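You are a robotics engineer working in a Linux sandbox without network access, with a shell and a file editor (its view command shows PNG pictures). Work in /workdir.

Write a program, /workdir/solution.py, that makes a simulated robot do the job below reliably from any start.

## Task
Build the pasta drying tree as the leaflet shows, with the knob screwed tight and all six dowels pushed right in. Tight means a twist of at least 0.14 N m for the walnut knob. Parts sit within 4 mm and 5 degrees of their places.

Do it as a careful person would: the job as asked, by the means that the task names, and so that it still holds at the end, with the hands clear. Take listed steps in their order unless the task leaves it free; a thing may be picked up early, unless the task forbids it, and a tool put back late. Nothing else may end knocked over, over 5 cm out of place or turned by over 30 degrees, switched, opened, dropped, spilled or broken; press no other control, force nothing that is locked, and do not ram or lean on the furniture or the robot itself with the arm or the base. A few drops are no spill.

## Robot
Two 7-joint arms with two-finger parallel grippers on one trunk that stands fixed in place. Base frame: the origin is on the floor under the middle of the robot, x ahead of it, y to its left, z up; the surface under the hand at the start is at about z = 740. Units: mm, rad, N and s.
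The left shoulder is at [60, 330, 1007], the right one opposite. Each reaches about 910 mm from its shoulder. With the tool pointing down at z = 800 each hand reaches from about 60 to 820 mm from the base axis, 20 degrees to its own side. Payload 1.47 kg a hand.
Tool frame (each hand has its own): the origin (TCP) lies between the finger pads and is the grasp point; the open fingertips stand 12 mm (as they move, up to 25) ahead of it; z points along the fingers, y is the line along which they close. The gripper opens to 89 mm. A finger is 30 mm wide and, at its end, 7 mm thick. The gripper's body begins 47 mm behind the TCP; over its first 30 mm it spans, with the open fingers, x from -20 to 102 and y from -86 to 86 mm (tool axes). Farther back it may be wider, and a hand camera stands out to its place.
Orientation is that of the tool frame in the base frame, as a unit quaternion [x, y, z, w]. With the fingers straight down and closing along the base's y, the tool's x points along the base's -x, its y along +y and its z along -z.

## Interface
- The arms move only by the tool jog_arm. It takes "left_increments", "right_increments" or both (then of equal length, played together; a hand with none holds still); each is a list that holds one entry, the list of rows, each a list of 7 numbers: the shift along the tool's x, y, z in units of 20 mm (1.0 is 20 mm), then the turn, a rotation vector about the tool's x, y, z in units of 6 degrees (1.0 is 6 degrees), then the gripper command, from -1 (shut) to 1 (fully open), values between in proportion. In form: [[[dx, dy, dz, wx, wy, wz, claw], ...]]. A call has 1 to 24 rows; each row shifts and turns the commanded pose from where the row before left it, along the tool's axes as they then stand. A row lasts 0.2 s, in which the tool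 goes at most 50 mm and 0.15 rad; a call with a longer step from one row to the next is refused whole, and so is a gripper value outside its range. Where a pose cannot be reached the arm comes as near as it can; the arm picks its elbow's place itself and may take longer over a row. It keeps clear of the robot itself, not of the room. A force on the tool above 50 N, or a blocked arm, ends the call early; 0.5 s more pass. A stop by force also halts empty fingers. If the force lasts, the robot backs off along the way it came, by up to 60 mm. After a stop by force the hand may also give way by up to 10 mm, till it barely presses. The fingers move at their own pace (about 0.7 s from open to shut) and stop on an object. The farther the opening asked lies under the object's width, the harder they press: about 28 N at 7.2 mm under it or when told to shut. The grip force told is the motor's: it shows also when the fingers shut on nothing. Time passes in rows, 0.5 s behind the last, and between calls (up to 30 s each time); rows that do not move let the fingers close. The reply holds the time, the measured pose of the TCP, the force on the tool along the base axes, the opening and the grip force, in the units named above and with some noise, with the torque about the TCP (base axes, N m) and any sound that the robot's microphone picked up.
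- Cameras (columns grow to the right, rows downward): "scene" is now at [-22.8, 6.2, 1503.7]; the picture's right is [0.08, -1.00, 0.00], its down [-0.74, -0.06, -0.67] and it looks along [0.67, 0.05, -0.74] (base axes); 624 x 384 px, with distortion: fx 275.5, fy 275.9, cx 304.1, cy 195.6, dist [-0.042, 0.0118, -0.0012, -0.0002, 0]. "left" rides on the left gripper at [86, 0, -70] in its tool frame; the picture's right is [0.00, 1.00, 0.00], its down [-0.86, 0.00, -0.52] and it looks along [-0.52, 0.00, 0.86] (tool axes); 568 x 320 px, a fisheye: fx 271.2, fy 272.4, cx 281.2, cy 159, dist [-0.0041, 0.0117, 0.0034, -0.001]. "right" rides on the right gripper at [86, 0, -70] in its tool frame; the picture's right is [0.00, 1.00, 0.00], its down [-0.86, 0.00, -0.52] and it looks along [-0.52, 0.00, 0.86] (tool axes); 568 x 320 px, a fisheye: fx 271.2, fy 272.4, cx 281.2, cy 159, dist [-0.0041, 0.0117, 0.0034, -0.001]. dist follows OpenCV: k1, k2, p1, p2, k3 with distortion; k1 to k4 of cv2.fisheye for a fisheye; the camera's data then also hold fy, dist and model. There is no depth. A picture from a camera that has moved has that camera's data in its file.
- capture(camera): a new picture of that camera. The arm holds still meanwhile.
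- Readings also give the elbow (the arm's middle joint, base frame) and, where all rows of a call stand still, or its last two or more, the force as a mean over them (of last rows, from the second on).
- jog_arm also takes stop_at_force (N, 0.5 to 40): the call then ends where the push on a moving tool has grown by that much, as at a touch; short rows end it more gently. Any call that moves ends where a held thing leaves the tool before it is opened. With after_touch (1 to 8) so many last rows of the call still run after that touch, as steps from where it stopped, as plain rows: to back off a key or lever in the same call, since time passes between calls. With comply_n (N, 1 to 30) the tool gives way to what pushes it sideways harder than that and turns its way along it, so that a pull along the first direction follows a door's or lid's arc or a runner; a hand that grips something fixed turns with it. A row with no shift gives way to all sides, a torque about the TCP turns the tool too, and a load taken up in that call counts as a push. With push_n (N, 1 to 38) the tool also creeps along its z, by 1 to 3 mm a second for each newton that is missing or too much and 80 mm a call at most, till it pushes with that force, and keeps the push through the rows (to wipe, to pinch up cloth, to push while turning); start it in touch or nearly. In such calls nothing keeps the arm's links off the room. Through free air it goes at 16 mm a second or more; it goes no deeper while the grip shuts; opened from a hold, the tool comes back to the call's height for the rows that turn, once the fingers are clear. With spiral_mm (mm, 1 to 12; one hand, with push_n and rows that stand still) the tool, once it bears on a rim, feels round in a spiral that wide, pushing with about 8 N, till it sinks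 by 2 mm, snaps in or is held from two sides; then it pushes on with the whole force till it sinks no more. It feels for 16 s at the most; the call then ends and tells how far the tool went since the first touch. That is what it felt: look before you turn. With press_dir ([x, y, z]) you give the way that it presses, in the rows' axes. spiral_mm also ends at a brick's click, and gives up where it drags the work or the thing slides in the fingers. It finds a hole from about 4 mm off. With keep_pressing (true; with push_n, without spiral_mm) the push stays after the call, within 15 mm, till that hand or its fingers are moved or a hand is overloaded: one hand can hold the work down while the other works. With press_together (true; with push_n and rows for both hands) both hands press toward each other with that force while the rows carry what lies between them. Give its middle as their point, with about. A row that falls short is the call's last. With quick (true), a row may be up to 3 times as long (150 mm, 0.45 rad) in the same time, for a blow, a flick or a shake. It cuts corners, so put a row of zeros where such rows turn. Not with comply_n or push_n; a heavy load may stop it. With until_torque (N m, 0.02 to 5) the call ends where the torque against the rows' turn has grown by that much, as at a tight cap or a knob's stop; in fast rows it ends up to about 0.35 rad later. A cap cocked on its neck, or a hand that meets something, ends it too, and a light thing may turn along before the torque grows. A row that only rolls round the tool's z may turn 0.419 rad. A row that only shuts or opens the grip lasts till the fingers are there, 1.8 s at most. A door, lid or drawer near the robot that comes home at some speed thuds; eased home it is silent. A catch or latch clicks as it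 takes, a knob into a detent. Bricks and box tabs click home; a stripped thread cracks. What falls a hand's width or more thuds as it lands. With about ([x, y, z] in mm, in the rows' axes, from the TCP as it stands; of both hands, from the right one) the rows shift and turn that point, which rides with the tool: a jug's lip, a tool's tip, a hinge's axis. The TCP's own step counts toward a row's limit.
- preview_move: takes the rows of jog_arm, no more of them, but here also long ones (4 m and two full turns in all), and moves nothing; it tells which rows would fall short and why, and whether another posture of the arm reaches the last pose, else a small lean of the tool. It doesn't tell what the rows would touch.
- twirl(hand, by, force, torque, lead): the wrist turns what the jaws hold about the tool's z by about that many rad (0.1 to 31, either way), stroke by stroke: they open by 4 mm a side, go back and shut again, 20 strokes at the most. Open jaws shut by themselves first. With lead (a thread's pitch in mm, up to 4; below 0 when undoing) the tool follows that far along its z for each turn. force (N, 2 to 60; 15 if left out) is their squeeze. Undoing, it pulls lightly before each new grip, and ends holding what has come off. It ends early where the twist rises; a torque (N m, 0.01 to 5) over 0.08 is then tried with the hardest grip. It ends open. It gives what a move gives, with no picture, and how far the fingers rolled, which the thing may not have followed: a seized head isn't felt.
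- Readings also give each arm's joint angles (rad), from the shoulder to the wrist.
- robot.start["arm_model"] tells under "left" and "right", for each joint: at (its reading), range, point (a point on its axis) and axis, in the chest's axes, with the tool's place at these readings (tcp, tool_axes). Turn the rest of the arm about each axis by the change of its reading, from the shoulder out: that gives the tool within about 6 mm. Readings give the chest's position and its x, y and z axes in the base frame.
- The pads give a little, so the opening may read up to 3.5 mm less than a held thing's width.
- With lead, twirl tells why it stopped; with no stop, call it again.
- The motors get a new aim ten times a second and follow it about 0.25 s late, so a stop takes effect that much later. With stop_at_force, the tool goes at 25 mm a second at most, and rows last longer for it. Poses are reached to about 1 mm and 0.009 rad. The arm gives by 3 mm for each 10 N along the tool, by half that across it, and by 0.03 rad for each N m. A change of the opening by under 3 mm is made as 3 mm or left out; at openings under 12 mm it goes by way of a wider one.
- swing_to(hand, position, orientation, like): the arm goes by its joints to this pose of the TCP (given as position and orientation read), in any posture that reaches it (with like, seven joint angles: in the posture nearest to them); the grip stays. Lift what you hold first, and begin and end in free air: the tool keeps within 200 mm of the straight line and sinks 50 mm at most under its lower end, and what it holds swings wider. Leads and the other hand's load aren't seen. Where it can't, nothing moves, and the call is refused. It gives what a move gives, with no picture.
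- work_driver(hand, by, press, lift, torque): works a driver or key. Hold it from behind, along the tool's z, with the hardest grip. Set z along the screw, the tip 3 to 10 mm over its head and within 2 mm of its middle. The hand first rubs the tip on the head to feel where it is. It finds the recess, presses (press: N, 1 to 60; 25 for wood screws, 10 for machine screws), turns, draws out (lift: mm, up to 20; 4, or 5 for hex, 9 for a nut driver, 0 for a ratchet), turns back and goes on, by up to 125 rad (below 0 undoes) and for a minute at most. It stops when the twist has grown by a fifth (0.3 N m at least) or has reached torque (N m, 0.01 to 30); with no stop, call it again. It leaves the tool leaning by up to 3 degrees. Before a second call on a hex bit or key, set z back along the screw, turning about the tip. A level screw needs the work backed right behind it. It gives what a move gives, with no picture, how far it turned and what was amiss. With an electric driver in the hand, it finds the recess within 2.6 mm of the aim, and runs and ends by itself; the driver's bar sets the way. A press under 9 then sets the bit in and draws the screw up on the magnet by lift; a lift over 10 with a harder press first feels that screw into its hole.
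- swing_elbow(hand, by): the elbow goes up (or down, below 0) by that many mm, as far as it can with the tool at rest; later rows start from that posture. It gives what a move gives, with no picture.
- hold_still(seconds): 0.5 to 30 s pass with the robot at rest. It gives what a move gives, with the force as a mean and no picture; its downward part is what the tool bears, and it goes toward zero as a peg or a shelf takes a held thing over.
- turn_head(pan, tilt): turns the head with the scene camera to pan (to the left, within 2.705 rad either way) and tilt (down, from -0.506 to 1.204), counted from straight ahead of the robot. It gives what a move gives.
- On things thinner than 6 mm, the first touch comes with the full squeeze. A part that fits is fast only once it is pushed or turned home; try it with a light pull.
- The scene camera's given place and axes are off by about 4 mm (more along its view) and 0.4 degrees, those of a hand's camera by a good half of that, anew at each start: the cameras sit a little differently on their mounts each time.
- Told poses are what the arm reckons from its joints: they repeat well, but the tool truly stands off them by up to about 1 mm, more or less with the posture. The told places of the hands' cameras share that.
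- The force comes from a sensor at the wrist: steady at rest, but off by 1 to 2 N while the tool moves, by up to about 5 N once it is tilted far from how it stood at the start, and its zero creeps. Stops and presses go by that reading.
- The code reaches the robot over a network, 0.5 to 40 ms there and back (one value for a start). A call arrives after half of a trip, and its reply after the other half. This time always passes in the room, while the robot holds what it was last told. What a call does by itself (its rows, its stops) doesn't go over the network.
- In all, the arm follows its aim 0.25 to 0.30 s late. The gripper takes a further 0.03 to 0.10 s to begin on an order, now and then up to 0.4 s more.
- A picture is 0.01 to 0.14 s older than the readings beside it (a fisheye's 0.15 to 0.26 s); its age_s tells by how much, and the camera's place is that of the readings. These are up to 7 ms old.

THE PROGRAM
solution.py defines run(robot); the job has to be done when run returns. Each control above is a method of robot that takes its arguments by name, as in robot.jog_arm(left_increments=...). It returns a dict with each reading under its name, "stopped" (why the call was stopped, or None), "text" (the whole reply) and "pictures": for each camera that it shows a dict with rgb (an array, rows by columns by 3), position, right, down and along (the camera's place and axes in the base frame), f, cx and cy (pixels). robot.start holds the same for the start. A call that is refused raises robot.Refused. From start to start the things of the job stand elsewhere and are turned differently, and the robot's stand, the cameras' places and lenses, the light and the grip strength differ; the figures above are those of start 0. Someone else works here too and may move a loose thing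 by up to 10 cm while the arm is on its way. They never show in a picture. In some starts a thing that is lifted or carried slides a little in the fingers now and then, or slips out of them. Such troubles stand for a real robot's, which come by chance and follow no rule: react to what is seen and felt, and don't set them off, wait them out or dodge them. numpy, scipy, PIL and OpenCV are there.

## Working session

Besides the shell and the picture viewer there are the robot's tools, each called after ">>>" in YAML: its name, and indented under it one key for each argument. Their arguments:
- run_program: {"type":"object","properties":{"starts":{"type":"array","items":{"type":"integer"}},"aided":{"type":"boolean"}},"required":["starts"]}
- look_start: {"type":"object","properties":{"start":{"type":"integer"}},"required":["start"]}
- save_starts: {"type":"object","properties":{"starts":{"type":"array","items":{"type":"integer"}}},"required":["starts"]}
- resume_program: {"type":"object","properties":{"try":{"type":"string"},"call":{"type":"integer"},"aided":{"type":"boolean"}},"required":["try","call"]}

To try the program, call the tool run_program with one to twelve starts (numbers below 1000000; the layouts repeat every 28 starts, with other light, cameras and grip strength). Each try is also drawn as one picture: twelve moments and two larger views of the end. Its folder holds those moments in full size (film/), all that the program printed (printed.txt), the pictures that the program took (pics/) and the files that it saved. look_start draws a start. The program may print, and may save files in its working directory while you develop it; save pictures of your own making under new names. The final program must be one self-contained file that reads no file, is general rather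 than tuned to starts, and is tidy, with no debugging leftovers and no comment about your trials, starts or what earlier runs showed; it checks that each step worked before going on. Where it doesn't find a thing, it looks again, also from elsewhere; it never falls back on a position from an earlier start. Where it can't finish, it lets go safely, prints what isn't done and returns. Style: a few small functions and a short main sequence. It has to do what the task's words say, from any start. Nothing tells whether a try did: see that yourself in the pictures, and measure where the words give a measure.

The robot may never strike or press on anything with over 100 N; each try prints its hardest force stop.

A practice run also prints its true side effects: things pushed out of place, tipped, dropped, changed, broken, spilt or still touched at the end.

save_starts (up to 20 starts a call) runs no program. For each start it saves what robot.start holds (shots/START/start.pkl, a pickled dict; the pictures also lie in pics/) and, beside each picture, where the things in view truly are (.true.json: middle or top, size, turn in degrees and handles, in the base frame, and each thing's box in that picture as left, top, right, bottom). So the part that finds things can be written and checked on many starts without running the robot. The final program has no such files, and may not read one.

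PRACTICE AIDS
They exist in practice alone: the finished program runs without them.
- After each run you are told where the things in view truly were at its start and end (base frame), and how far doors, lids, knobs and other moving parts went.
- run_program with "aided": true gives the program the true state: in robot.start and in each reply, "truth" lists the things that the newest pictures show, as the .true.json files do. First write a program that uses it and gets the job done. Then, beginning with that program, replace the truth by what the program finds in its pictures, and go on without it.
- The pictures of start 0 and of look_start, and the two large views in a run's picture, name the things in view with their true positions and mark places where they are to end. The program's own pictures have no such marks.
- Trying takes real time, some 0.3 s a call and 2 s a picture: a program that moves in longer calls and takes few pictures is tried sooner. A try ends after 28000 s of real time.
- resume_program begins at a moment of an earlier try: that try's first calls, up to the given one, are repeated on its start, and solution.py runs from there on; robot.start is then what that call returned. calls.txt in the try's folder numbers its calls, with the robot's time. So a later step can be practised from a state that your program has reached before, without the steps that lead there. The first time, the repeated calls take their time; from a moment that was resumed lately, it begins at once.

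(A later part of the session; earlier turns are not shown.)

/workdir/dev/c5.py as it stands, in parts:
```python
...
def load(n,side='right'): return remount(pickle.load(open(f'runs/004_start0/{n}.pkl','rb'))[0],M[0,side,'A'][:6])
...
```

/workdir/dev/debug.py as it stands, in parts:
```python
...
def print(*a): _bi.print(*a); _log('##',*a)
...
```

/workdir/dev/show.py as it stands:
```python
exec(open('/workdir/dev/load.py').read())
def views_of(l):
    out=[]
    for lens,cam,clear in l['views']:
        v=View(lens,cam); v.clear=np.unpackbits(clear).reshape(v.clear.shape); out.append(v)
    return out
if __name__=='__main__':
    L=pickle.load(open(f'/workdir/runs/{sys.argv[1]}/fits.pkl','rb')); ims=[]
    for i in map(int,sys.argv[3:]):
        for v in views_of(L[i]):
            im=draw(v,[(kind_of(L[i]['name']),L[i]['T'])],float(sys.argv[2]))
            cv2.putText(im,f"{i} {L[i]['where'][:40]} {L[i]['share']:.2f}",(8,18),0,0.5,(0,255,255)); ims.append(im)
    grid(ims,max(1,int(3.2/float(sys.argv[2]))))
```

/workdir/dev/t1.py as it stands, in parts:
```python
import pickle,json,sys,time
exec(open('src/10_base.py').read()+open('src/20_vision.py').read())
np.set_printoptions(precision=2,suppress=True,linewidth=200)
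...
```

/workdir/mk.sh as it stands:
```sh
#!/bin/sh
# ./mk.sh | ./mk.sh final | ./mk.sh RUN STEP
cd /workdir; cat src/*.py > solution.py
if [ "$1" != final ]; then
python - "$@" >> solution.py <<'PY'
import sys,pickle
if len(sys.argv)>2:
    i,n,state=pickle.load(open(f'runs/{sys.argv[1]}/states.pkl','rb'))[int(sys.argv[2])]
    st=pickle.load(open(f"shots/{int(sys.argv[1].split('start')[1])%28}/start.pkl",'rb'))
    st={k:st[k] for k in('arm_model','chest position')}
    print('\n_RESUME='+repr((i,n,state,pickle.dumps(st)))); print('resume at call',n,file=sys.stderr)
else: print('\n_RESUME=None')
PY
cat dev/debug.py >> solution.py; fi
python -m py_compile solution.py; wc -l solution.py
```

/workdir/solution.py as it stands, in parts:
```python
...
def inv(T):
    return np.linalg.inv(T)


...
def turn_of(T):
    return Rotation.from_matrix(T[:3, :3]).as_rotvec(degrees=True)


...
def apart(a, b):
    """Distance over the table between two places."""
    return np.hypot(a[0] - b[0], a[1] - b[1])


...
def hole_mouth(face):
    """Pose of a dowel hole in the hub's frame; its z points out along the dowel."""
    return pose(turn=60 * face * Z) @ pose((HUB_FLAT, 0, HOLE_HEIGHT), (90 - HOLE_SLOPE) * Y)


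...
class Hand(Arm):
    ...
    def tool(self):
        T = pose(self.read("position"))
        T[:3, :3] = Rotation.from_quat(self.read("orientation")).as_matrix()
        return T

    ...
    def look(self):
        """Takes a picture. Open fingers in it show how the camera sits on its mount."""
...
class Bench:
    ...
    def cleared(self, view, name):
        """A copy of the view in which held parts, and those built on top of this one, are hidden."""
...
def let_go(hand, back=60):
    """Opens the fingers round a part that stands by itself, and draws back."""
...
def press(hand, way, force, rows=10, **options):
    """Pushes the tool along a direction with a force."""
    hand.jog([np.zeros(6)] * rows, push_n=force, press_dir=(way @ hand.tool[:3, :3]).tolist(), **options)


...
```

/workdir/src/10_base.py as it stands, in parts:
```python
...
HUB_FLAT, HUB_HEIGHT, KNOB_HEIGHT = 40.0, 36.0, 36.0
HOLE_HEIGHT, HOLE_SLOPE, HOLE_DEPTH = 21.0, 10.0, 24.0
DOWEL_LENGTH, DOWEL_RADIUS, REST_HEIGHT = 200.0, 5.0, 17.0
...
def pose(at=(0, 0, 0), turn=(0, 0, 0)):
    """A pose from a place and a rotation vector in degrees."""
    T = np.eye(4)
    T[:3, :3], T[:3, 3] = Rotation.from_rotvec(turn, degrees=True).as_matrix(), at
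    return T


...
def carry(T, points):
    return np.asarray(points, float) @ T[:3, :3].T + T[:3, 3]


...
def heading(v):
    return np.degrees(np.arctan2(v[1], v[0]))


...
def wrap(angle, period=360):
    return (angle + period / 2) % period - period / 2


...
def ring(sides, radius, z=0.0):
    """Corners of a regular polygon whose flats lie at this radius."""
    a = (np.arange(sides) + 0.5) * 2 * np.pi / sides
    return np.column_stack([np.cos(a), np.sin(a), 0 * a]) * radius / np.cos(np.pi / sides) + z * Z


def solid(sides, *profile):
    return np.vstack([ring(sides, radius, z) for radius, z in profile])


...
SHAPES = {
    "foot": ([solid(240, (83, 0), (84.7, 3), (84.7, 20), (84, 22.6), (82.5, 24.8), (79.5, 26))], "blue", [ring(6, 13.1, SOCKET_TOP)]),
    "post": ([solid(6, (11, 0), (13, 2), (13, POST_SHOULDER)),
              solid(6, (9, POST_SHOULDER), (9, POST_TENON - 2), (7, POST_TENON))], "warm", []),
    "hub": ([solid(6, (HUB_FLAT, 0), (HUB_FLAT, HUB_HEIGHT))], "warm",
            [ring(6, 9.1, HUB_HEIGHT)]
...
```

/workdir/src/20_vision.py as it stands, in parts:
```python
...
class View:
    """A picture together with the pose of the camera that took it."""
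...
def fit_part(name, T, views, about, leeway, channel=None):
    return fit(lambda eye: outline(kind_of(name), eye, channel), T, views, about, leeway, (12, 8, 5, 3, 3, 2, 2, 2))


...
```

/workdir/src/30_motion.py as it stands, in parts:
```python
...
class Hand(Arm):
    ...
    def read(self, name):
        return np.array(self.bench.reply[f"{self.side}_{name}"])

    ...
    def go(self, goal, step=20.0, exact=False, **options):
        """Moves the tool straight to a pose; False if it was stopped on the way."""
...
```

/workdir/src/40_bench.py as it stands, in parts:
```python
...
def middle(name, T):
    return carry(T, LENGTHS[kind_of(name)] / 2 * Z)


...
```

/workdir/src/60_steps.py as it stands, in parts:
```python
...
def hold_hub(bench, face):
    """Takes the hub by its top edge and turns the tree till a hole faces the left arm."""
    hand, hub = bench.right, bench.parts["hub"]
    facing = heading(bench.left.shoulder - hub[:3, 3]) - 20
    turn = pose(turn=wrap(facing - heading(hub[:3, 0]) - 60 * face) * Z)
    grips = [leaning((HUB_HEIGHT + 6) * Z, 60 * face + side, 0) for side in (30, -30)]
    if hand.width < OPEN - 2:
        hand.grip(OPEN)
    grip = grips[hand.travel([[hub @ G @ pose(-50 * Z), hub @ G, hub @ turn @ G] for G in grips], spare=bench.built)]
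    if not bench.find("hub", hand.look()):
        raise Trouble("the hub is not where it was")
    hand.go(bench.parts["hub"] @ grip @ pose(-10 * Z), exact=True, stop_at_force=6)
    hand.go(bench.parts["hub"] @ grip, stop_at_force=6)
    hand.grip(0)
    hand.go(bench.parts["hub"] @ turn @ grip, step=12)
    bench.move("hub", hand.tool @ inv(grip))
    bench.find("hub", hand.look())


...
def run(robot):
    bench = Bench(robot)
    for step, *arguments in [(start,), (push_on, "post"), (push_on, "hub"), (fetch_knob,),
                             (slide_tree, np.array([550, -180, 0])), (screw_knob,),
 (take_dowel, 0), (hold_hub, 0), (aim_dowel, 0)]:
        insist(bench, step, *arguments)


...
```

View /workdir/dev/a.png

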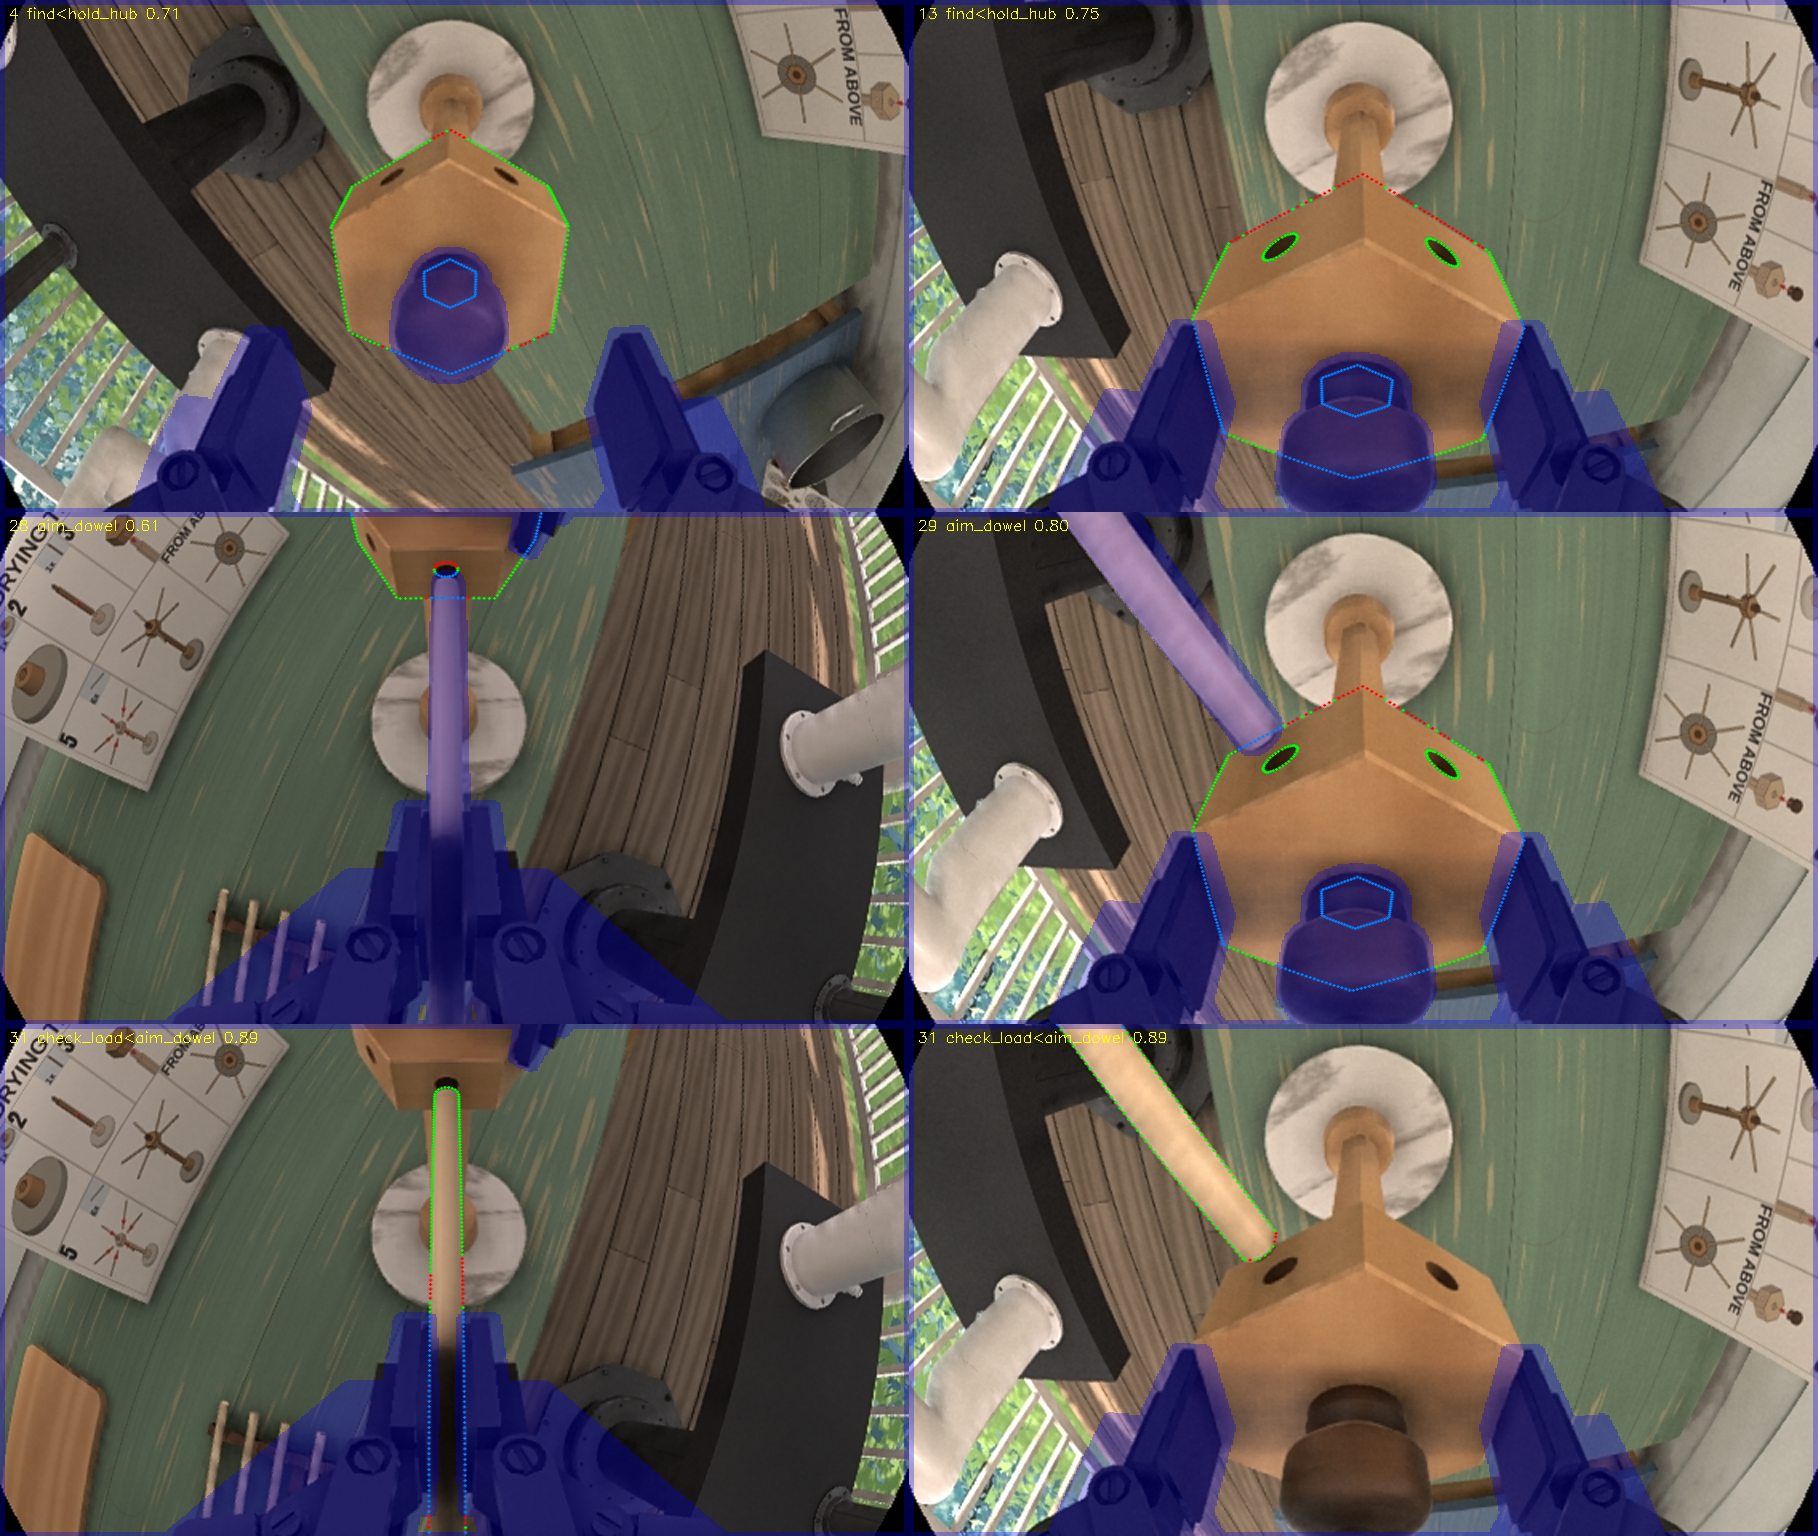

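```bash
cd /workdir && cat > dev/t9.py <<'EOF'
exec(open('/workdir/dev/show.py').read().split("if __name__")[0])
from scipy.optimize import minimize
L=pickle.load(open(f'runs/015_start2/fits.pkl','rb')); L2=pickle.load(open(f'runs/011_start2/fits.pkl','rb'))
V=[(views_of(l)[0],l['T']) for l in (L[4],L[13],L[24],L[28],L2[16],L2[17],L2[19])]
for s,n,lens,cam,clear,T,t in pickle.load(open('dev/fits.pkl','rb')):
    if n=='hub' and s%3==0: v=View(lens,cam); v.clear=clear; V.append((v,T))
def shape(c,h,r,k,f=40):
    SHAPES['hub']=([solid(6,(f-c,0),(f,c),(f,36-c),(f-c,36))],'warm',[ring(6,k,36)]+[carry(pose(turn=60*j*Z)@pose((f,0,h),90*Y),ring(16,r)) for j in range(6)])
def score():
    R=[fit_part('hub',T,[v],pose(middle('hub',T)),(5,5,.7,.2,.2,5)) for v,T in V]
    return np.array([r[1] for r in R])
for p in [(0.01,21,5,9.1),(0.8,21,5,9.1),(1.2,21,5,9.1),(1.6,21,5,9.1),(1.2,20.3,5,9.1),(1.2,21.7,5,9.1),(1.2,21,5.4,9.1),(1.2,21,5,9.5),(1.2,21,5,9.1,39.8)]:
    shape(*p); s=score(); print(p,s.mean().round(3),s)
EOF
python dev/t9.py
```

```text
(0.01, 21, 5, 9.1) 0.863 [0.85 0.77 0.57 0.6  0.99 0.95 0.94 0.99 0.9  0.92 0.93 0.94]
(0.8, 21, 5, 9.1) 0.9 [0.86 0.84 0.74 0.73 0.99 0.99 0.92 0.99 0.9  0.93 0.94 0.96]
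(1.2, 21, 5, 9.1) 0.913 [0.84 0.76 0.86 0.87 0.98 0.99 0.9  0.99 0.9  0.94 0.94 0.96]
(1.6, 21, 5, 9.1) 0.907 [0.86 0.55 0.96 0.9  0.97 1.   0.87 0.99 0.92 0.95 0.95 0.96]
(1.2, 20.3, 5, 9.1) 0.939 [0.84 0.91 0.94 0.96 0.98 0.99 0.9  0.99 0.9  0.94 0.94 0.96]
(1.2, 21.7, 5, 9.1) 0.854 [0.84 0.57 0.57 0.64 0.98 0.99 0.9  0.99 0.9  0.94 0.94 0.96]
(1.2, 21, 5.4, 9.1) 0.876 [0.84 0.63 0.73 0.68 0.98 0.99 0.9  0.99 0.9  0.94 0.94 0.96]
(1.2, 21, 5, 9.5) 0.854 [0.84 0.76 0.86 0.87 0.93 0.82 0.65 0.93 0.89 0.92 0.89 0.89]
(1.2, 21, 5, 9.1, 39.8) 0.912 [0.84 0.71 0.89 0.85 0.97 1.   0.9  0.99 0.93 0.95 0.97 0.95]
```

```bash
cd /workdir && sed -i 's/^for p in .*/for p in [(1.0,20,5,9.1),(1.0,20.3,5,9.1),(1.0,19.6,5,9.1),(1.4,20,5,9.1),(1.0,20,4.8,9.1),(1.0,20,5.2,9.1),(1.0,20,5,8.9),(1,20,5,9.1,39.85)]:/' dev/t9.py && python dev/t9.py
```

```text
(1.0, 20, 5, 9.1) 0.945 [0.85 0.91 0.97 0.96 0.99 0.99 0.92 0.99 0.9  0.94 0.94 0.96]
(1.0, 20.3, 5, 9.1) 0.944 [0.85 0.91 0.97 0.96 0.99 0.99 0.92 0.99 0.9  0.94 0.94 0.96]
(1.0, 19.6, 5, 9.1) 0.945 [0.85 0.91 0.97 0.96 0.99 0.99 0.92 0.99 0.9  0.94 0.94 0.96]
(1.4, 20, 5, 9.1) 0.939 [0.87 0.91 0.94 0.92 0.98 1.   0.89 0.99 0.92 0.94 0.95 0.96]
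(1.0, 20, 4.8, 9.1) 0.944 [0.85 0.9  0.97 0.96 0.99 0.99 0.92 0.99 0.9  0.94 0.94 0.96]
(1.0, 20, 5.2, 9.1) 0.938 [0.85 0.84 0.96 0.96 0.99 0.99 0.92 0.99 0.9  0.94 0.94 0.96]
(1.0, 20, 5, 8.9) 0.933 [0.85 0.91 0.97 0.96 0.99 0.83 0.93 1.   0.9  0.94 0.94 0.97]
(1, 20, 5, 9.1, 39.85) 0.947 [0.86 0.91 0.97 0.96 0.98 1.   0.9  0.99 0.93 0.95 0.94 0.96]
```

```bash
cd /workdir && python - <<'EOF'
def sub(f,a,b):
    s=open(f).read(); assert a in s,(f,a); open(f,'w').write(s.replace(a,b))
sub('src/10_base.py','HOLE_HEIGHT, HOLE_SLOPE, HOLE_DEPTH = 21.0,','HOLE_HEIGHT, HOLE_SLOPE, HOLE_DEPTH = 20.0,')
sub('src/10_base.py','solid(6, (HUB_FLAT, 0), (HUB_FLAT, HUB_HEIGHT))','solid(6, (39, 0), (HUB_FLAT, 1), (HUB_FLAT, 35), (39, HUB_HEIGHT))')
sub('src/60_steps.py','''    turn = pose(turn=wrap(facing - heading(hub[:3, 0]) - 60 * face) * Z)
''','''    angle = wrap(facing - heading(hub[:3, 0]) - 60 * face)
    turn, beyond = pose(turn=angle * Z), pose(turn=(angle + 7 * np.sign(angle)) * Z)
''')
sub('src/60_steps.py','''    hand.go(bench.parts["hub"] @ turn @ grip, step=12)
''','''    hand.go(bench.parts["hub"] @ beyond @ grip, step=12)
    hand.go(bench.parts["hub"] @ turn @ grip, step=12)
''')
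sub('src/60_steps.py','(aim_dowel, 0)]:','(aim_dowel, 0), (push_dowel, 0)]:')
EOF
./mk.sh 015_start2 7
```

```text
1064 solution.pyresume at call 156
```

>>> resume_program:
  try: "015_start2"
  call: 156
  aided: true

```text
start 2: the program ran to its end; ended at 438 s after 33 calls; force stops 0; side effects: tree hub is still touched; picture: runs/016_start2/film.png
truly, at the start (base frame, mm): marble foot middle [627.0, -56.0, 772.0], turned -87.0 degrees; beech post middle [610.0, -445.0, 753.0], turned 108.0 degrees; six-sided hub middle [760.0, -340.0, 758.0], turned 20.0 degrees; birch dowel middle [499.0, 172.0, 757.0], turned 11.0 degrees; birch dowel middle [538.0, 180.0, 757.0], turned 11.0 degrees; birch dowel middle [577.0, 187.0, 757.0], turned 11.0 degrees; birch dowel middle [618.0, 195.0, 757.0], turned -169.0 degrees; birch dowel middle [656.0, 202.0, 757.0], turned 11.0 degrees; birch dowel middle [695.0, 209.0, 757.0], turned 11.0 degrees; walnut knob middle [748.0, -191.0, 758.0], turned 55.0 degrees; dowel rest middle [598.0, 191.0, 748.0], turned -79.0 degrees
truly, at the end (base frame, mm): marble foot middle [553.0, -163.0, 772.0], turned -68.0 degrees; beech post middle [553.0, -163.0, 923.0], turned -7.0 degrees; six-sided hub middle [553.0, -163.0, 1053.0], turned 116.0 degrees; birch dowel middle [505.0, -60.0, 1065.0], turned 74.0 degrees; birch dowel middle [538.0, 180.0, 757.0], turned 11.0 degrees; birch dowel middle [577.0, 187.0, 757.0], turned 11.0 degrees; birch dowel middle [618.0, 195.0, 757.0], turned -169.0 degrees; birch dowel middle [656.0, 202.0, 757.0], turned 11.0 degrees; birch dowel middle [695.0, 209.0, 757.0], turned 11.0 degrees; walnut knob middle [553.0, -162.0, 1089.0], turned 53.0 degrees
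SEAT dowel [ -0.3   0.2 -16. ] [-1.2 -0.5 57. ]
SEAT dowel [ -0.5   0.  -22.6] [-1.1 -0.7 57. ]
SEAT dowel [ -1.    0.2 -38.1] [-1.1 -0.8 57. ]
```

```bash
cd /workdir && W=420 dev/lg 016_start2 162 | grep -v "^  " | grep -v "FIT.*hub find" | cut -c1-400; grep truth runs/016_start2/log.txt | tail -2 | cut -c1-150; python dev/show.py 016_start2 1.6 $(python -c "
import pickle;print(len(pickle.load(open('runs/016_start2/fits.pkl','rb')))-1)")
```

```text
162 t387 jog_arm r go<hold_hub {'stop_at_force': 6} [ 553.5 -163.5 1085.4] F [-0.4  0.  -0.1] M [0.0, -0.07, -0.01] w 88.7  
163 t389 jog_arm r go<hold_hub {'stop_at_force': 6} [ 553.6 -163.2 1076.1] F [-0.5  0.3 -0.1] M [-0.03, -0.08, -0.01] w 88.7  
164 t390 jog_arm r grip<hold_hub  [ 553.5 -163.2 1076.1] F [-0.5  0.3  0. ] M [-0.01, -0.07, -0.01] w 80.0  
166 t395 jog_arm r go<hold_hub  [ 553.4 -164.  1075.3] F [-0.6  0.1  0.3] M [0.05, -0.04, -0.65] w 81.5  
167 t396 jog_arm r go<hold_hub  [ 553.  -162.6 1077.1] F [-1.   0.  -2.9] M [-0.05, 0.05, -0.01] w 81.1  
168 == STEP 8 aim_dowel 0
173    FIT 10 dowel check_load<aim_dowel share 0.80 mid [ 474.3    7.6 1080.8] moved [-0.3 -0.1  0.8] [ 0.1  0.1 -0.1]
173    FIT 11 dowel check_load<aim_dowel share 0.96 mid [ 474.3    7.5 1080.3] moved [-0.7 -0.1  1.2] [ 0.1  0.3 -0.1]
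174 t404 jog_arm l go<aim_dowel {'stop_at_force': 5} [ 475.5    6.2 1097.8] F [-0.3  0.3 -0.1] M [-0.03, -0.01, 0.02] w 10.1  
176    FIT 12 hub aim_dowel share 0.96 mid [ 554.  -161.2 1052.1] moved [-0.7  0.6  1. ] [-0.1 -0.1 -0.1]
176    FIT 13 hub aim_dowel share 0.91 mid [ 553.3 -162.3 1053.7] moved [-0.  -0.3 -0.2] [-0.2  0.1  0.1]
176    FIT 14 dowel check_load<aim_dowel share 0.84 mid [ 486.3  -18.9 1079.1] moved [ 1.4  0.7 -1.9] [-0.2 -0.1 -0. ]
176    FIT 15 dowel check_load<aim_dowel share 0.85 mid [ 486.3  -18.9 1079. ] moved [ 1.4  0.7 -1.9] [-0.3 -0.1 -0. ]
177 t406 jog_arm l go<aim_dowel {'stop_at_force': 5} [ 480.    -5.5 1093.1] F [-0.3  0.5  0.1] M [-0.03, -0.01, 0.01] w 10.1  
178 t407 jog_arm l go<aim_dowel {'stop_at_force': 5} [ 480.8   -5.9 1092.8] F [-0.4  0.3  0.2] M [0.01, -0.01, 0.03] w 10.1  
180    FIT 16 hub aim_dowel share 0.96 mid [ 553.3 -161.4 1052.1] moved [-0.3  0.8  0.9] [-0.1 -0.  -0.1]
180    FIT 17 hub aim_dowel share 0.91 mid [ 553.3 -162.2 1053.6] moved [-0.1 -0.1 -0.2] [-0.1  0.1  0.1]
180    FIT 18 dowel check_load<aim_dowel share 0.76 mid [ 491.9  -30.6 1073.6] moved [-0.3 -0.2  0.1] [ 0.2  0.3 -0.1]
180    FIT 19 dowel check_load<aim_dowel share 0.86 mid [ 491.9  -30.6 1073.7] moved [-0.2 -0.3  0.1] [ 0.2  0.2 -0.1]
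181 t409 jog_arm l go<aim_dowel {'stop_at_force': 5} [ 482.1   -8.1 1092.2] F [-0.1  0.2 -0.1] M [-0.02, 0.0, 0.01] w 10.1  
182 t410 jog_arm l go<aim_dowel {'stop_at_force': 5} [ 482.4   -8.2 1093.1] F [-0.2  0.1 -0.1] M [0.0, -0.01, 0.02] w 10.1  
182 == STEP 9 push_dowel 0
183 t428 jog_arm l press<push_dowel {'push_n': 10, 'press_dir': [0.58, -0.0, 0.82], 'spiral_mm': 3} [ 491.5  -26.6 1092. ] F [-3.6  7.2  2.3] M [0.08, 0.01, -0.02] w 10.1  the left tool went since the first touch: [2.3, -4.7, 1.0]
183 ## SEAT dowel [ -0.3   0.2 -16. ] [-1.2 -0.5 57. ]
184 t431 jog_arm l press<push_dowel {'push_n': 18, 'press_dir': [0.59, -0.01, 0.81]} [ 495.   -32.2 1090.8] F [-7.1 12.4  3. ] M [0.08, 0.08, -0.13] w 10.1  
184 ## SEAT dowel [ -0.5   0.  -22.6] [-1.1 -0.7 57. ]
185 t434 jog_arm l press<push_dowel {'push_n': 26, 'press_dir': [0.59, -0.02, 0.81]} [ 501.7  -46.  1088.8] F [-11.3  18.7   5.5] M [0.17, 0.16, -0.25] w 10.1  
185 ## SEAT dowel [ -1.    0.2 -38.1] [-1.1 -0.8 57. ]
186 t434 jog_arm l grip<let_go<push_dowel  [ 502.5  -54.8 1084.8] F [-0.2  0.1  0.2] M [0.01, 0.0, 0.02] w 31.5  
188 t438 jog_arm l go<let_go<push_dowel  [ 486.3  -15.6 1170.7] F [-0.1  0.1  0. ] M [-0.01, 0.01, 0.01] w 31.5  
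189    FIT 20 dowel push_dowel share 0.43 mid [ 505.6  -61.3 1066.1] moved [-0.   0.1 -3.5] [-0.3  1.6 -0. ]
180    truth right foot [553, -163, 772] -69/0; post [553, -162, 924] -7/0; hub [553, -162, 1054] 115/1; dowel [493, -30, 1074] 74/100; dowel [538, 18
189    truth left foot [553, -163, 772] -68/0; post [553, -163, 923] -7/0; hub [553, -163, 1053] 116/0; dowel [505, -60, 1065] 74/98; dowel [538, 180,
```

View /workdir/dev/a.png

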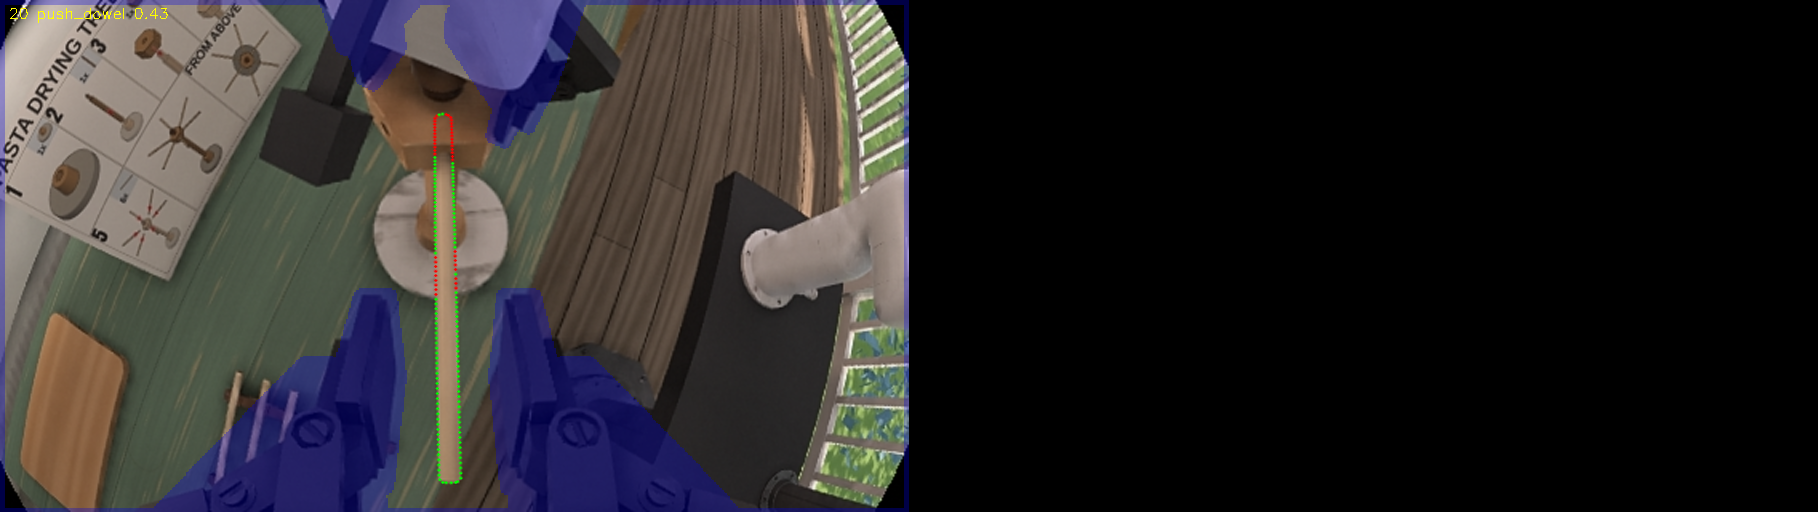

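```bash
cd /workdir && cat > dev/exp.py <<'EOF'
def push_dowel(bench, face):
    hand, mouth = bench.left, bench.parts["hub"] @ hole_mouth(face)
    R0=bench.right.tool; hub0=bench.parts['hub']
    def report(tag):
        T = inv(mouth) @ hand.tool @ hand.grasp; d=inv(mouth)@bench.right.tool@inv(R0)@mouth
        f=hand.read('wrist_force')@mouth[:3,:3]
        v=bench.right.look(); th={t['name'].split()[-1]:t for t in _TRUTH[0] if t['centre'][2]>800 or 'foot' in t['name']}
        h,dw=np.array(th['hub']['centre'],float),np.array(th['dowel']['centre'],float)
        H,s=fit_part('hub',bench.right.tool@inv(R0)@hub0,[bench.cleared(v,'hub')],hub0,(5,5,3,3,3,3)); dh=inv(mouth)@H@inv(hub0)@mouth
        print(tag,'told',T[2,3].round(1),'F',f,'right',d[2,3].round(1),'hub',dh[:3,3],turn_of(dh),round(s,2),'wr',bench.right.width,'true depth',round(100-(apart(h,dw)-40)/0.99,1),th['dowel']['tilt'],th['hub']['tilt'],th['foot']['centre'],th['post']['centre'][2])
    for force in (6,10,14,18,22,26,30,34,38):
        press(hand, -mouth[:3, 2], force, rows=16); report(force)
    let_go(hand); report('free')
EOF
./mk.sh 016_start2 9 && cat dev/exp.py >> solution.py
```

```text
1064 solution.pyresume at call 182
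```

>>> resume_program:
  try: "016_start2"
  call: 182
  aided: true

```text
start 2: the program ran to its end; ended at 449 s after 22 calls; force stops 0; side effects: tree hub is still touched; picture: runs/017_start2/film.png
truly, at the start (base frame, mm): marble foot middle [627.0, -56.0, 772.0], turned -87.0 degrees; beech post middle [610.0, -445.0, 753.0], turned 108.0 degrees; six-sided hub middle [760.0, -340.0, 758.0], turned 20.0 degrees; birch dowel middle [499.0, 172.0, 757.0], turned 11.0 degrees; birch dowel middle [538.0, 180.0, 757.0], turned 11.0 degrees; birch dowel middle [577.0, 187.0, 757.0], turned 11.0 degrees; birch dowel middle [618.0, 195.0, 757.0], turned -169.0 degrees; birch dowel middle [656.0, 202.0, 757.0], turned 11.0 degrees; birch dowel middle [695.0, 209.0, 757.0], turned 11.0 degrees; walnut knob middle [748.0, -191.0, 758.0], turned 55.0 degrees; dowel rest middle [598.0, 191.0, 748.0], turned -79.0 degrees
truly, at the end (base frame, mm): marble foot middle [552.0, -164.0, 772.0], turned -67.0 degrees; beech post middle [554.0, -164.0, 935.0], turned -6.0 degrees; six-sided hub middle [556.0, -164.0, 1065.0], turned 116.0 degrees; birch dowel middle [508.0, -61.0, 1075.0], turned 57.0 degrees; birch dowel middle [538.0, 180.0, 757.0], turned 11.0 degrees; birch dowel middle [577.0, 187.0, 757.0], turned 11.0 degrees; birch dowel middle [618.0, 195.0, 757.0], turned -169.0 degrees; birch dowel middle [656.0, 202.0, 757.0], turned 11.0 degrees; birch dowel middle [695.0, 209.0, 757.0], turned 11.0 degrees; walnut knob middle [556.0, -164.0, 1101.0], turned 54.0 degrees
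6 told -11.5 F [-0.1  1.2  5.8] right -3.8 hub [-0.2 -0.4 -3.4] [ 0.1 -0.2 -0.1] 0.86 wr 80.8 true depth 8.4 100 0 [553.0, -163.0, 772.0] 923.0
10 told -14.1 F [-0.7  1.5 10.9] right -6.4 hub [-0.9  0.  -5.9] [ 0.3 -0.7 -0.1] 0.86 wr 80.8 true depth 9.7 100 1 [553.0, -163.0, 772.0] 922.0
14 told -15.7 F [-0.9  1.3 12.3] right -7.6 hub [-0.8  0.2 -7. ] [ 0.3 -1.1 -0.1] 0.84 wr 80.8 true depth 9.7 100 1 [553.0, -163.0, 772.0] 922.0
18 told -24.3 F [-0.4  1.7 15. ] right -8.4 hub [-1.1  0.2 -7.8] [ 0.2 -1.2 -0.1] 0.88 wr 80.8 true depth 17.4 100 1 [553.0, -163.0, 772.0] 922.0
22 told -36.9 F [-1.2  3.2 21.1] right -11.3 hub [ -2.6   0.1 -10.8] [ 0.3 -2.  -0.3] 0.8 wr 80.4 true depth 26.9 100 2 [553.0, -164.0, 773.0] 923.0
26 told -40.1 F [-1.6  4.2 26. ] right -14.0 hub [ -4.1   0.7 -13.5] [ 0.6 -2.5 -0.2] 0.81 wr 80.4 true depth 26.9 100 2 [553.0, -164.0, 773.0] 923.0
30 told -60.8 F [-0.3  3.8 22.8] right -13.1 hub [ -3.7   0.7 -12.6] [ 0.2 -2.2 -0.1] 0.78 wr 80.4 true depth 26.9 99 2 [553.0, -164.0, 773.0] 923.0
34 told -92.9 F [ 0.1  5.7 22.9] right -13.1 hub [ -3.5   0.7 -12.7] [ 0.1 -2.1 -0.1] 0.8 wr 80.4 true depth 26.9 99 2 [553.0, -164.0, 773.0] 923.0
38 told -118.4 F [-1.9  8.6 35.7] right -19.4 hub [ -6.8   0.5 -19.2] [ 0.3 -3.2 -0.3] 0.68 wr 80.0 true depth 26.9 100 3 [553.0, -165.0, 775.0] 925.0
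free told -97.9 F [1.7 0.6 2.5] right 0.8 hub [-13.1  -1.3  -0.7] [-0.5 -1.2  0.7] 0.8 wr 80.0 true depth 25.6 97 1 [552.0, -164.0, 772.0] 935.0
```

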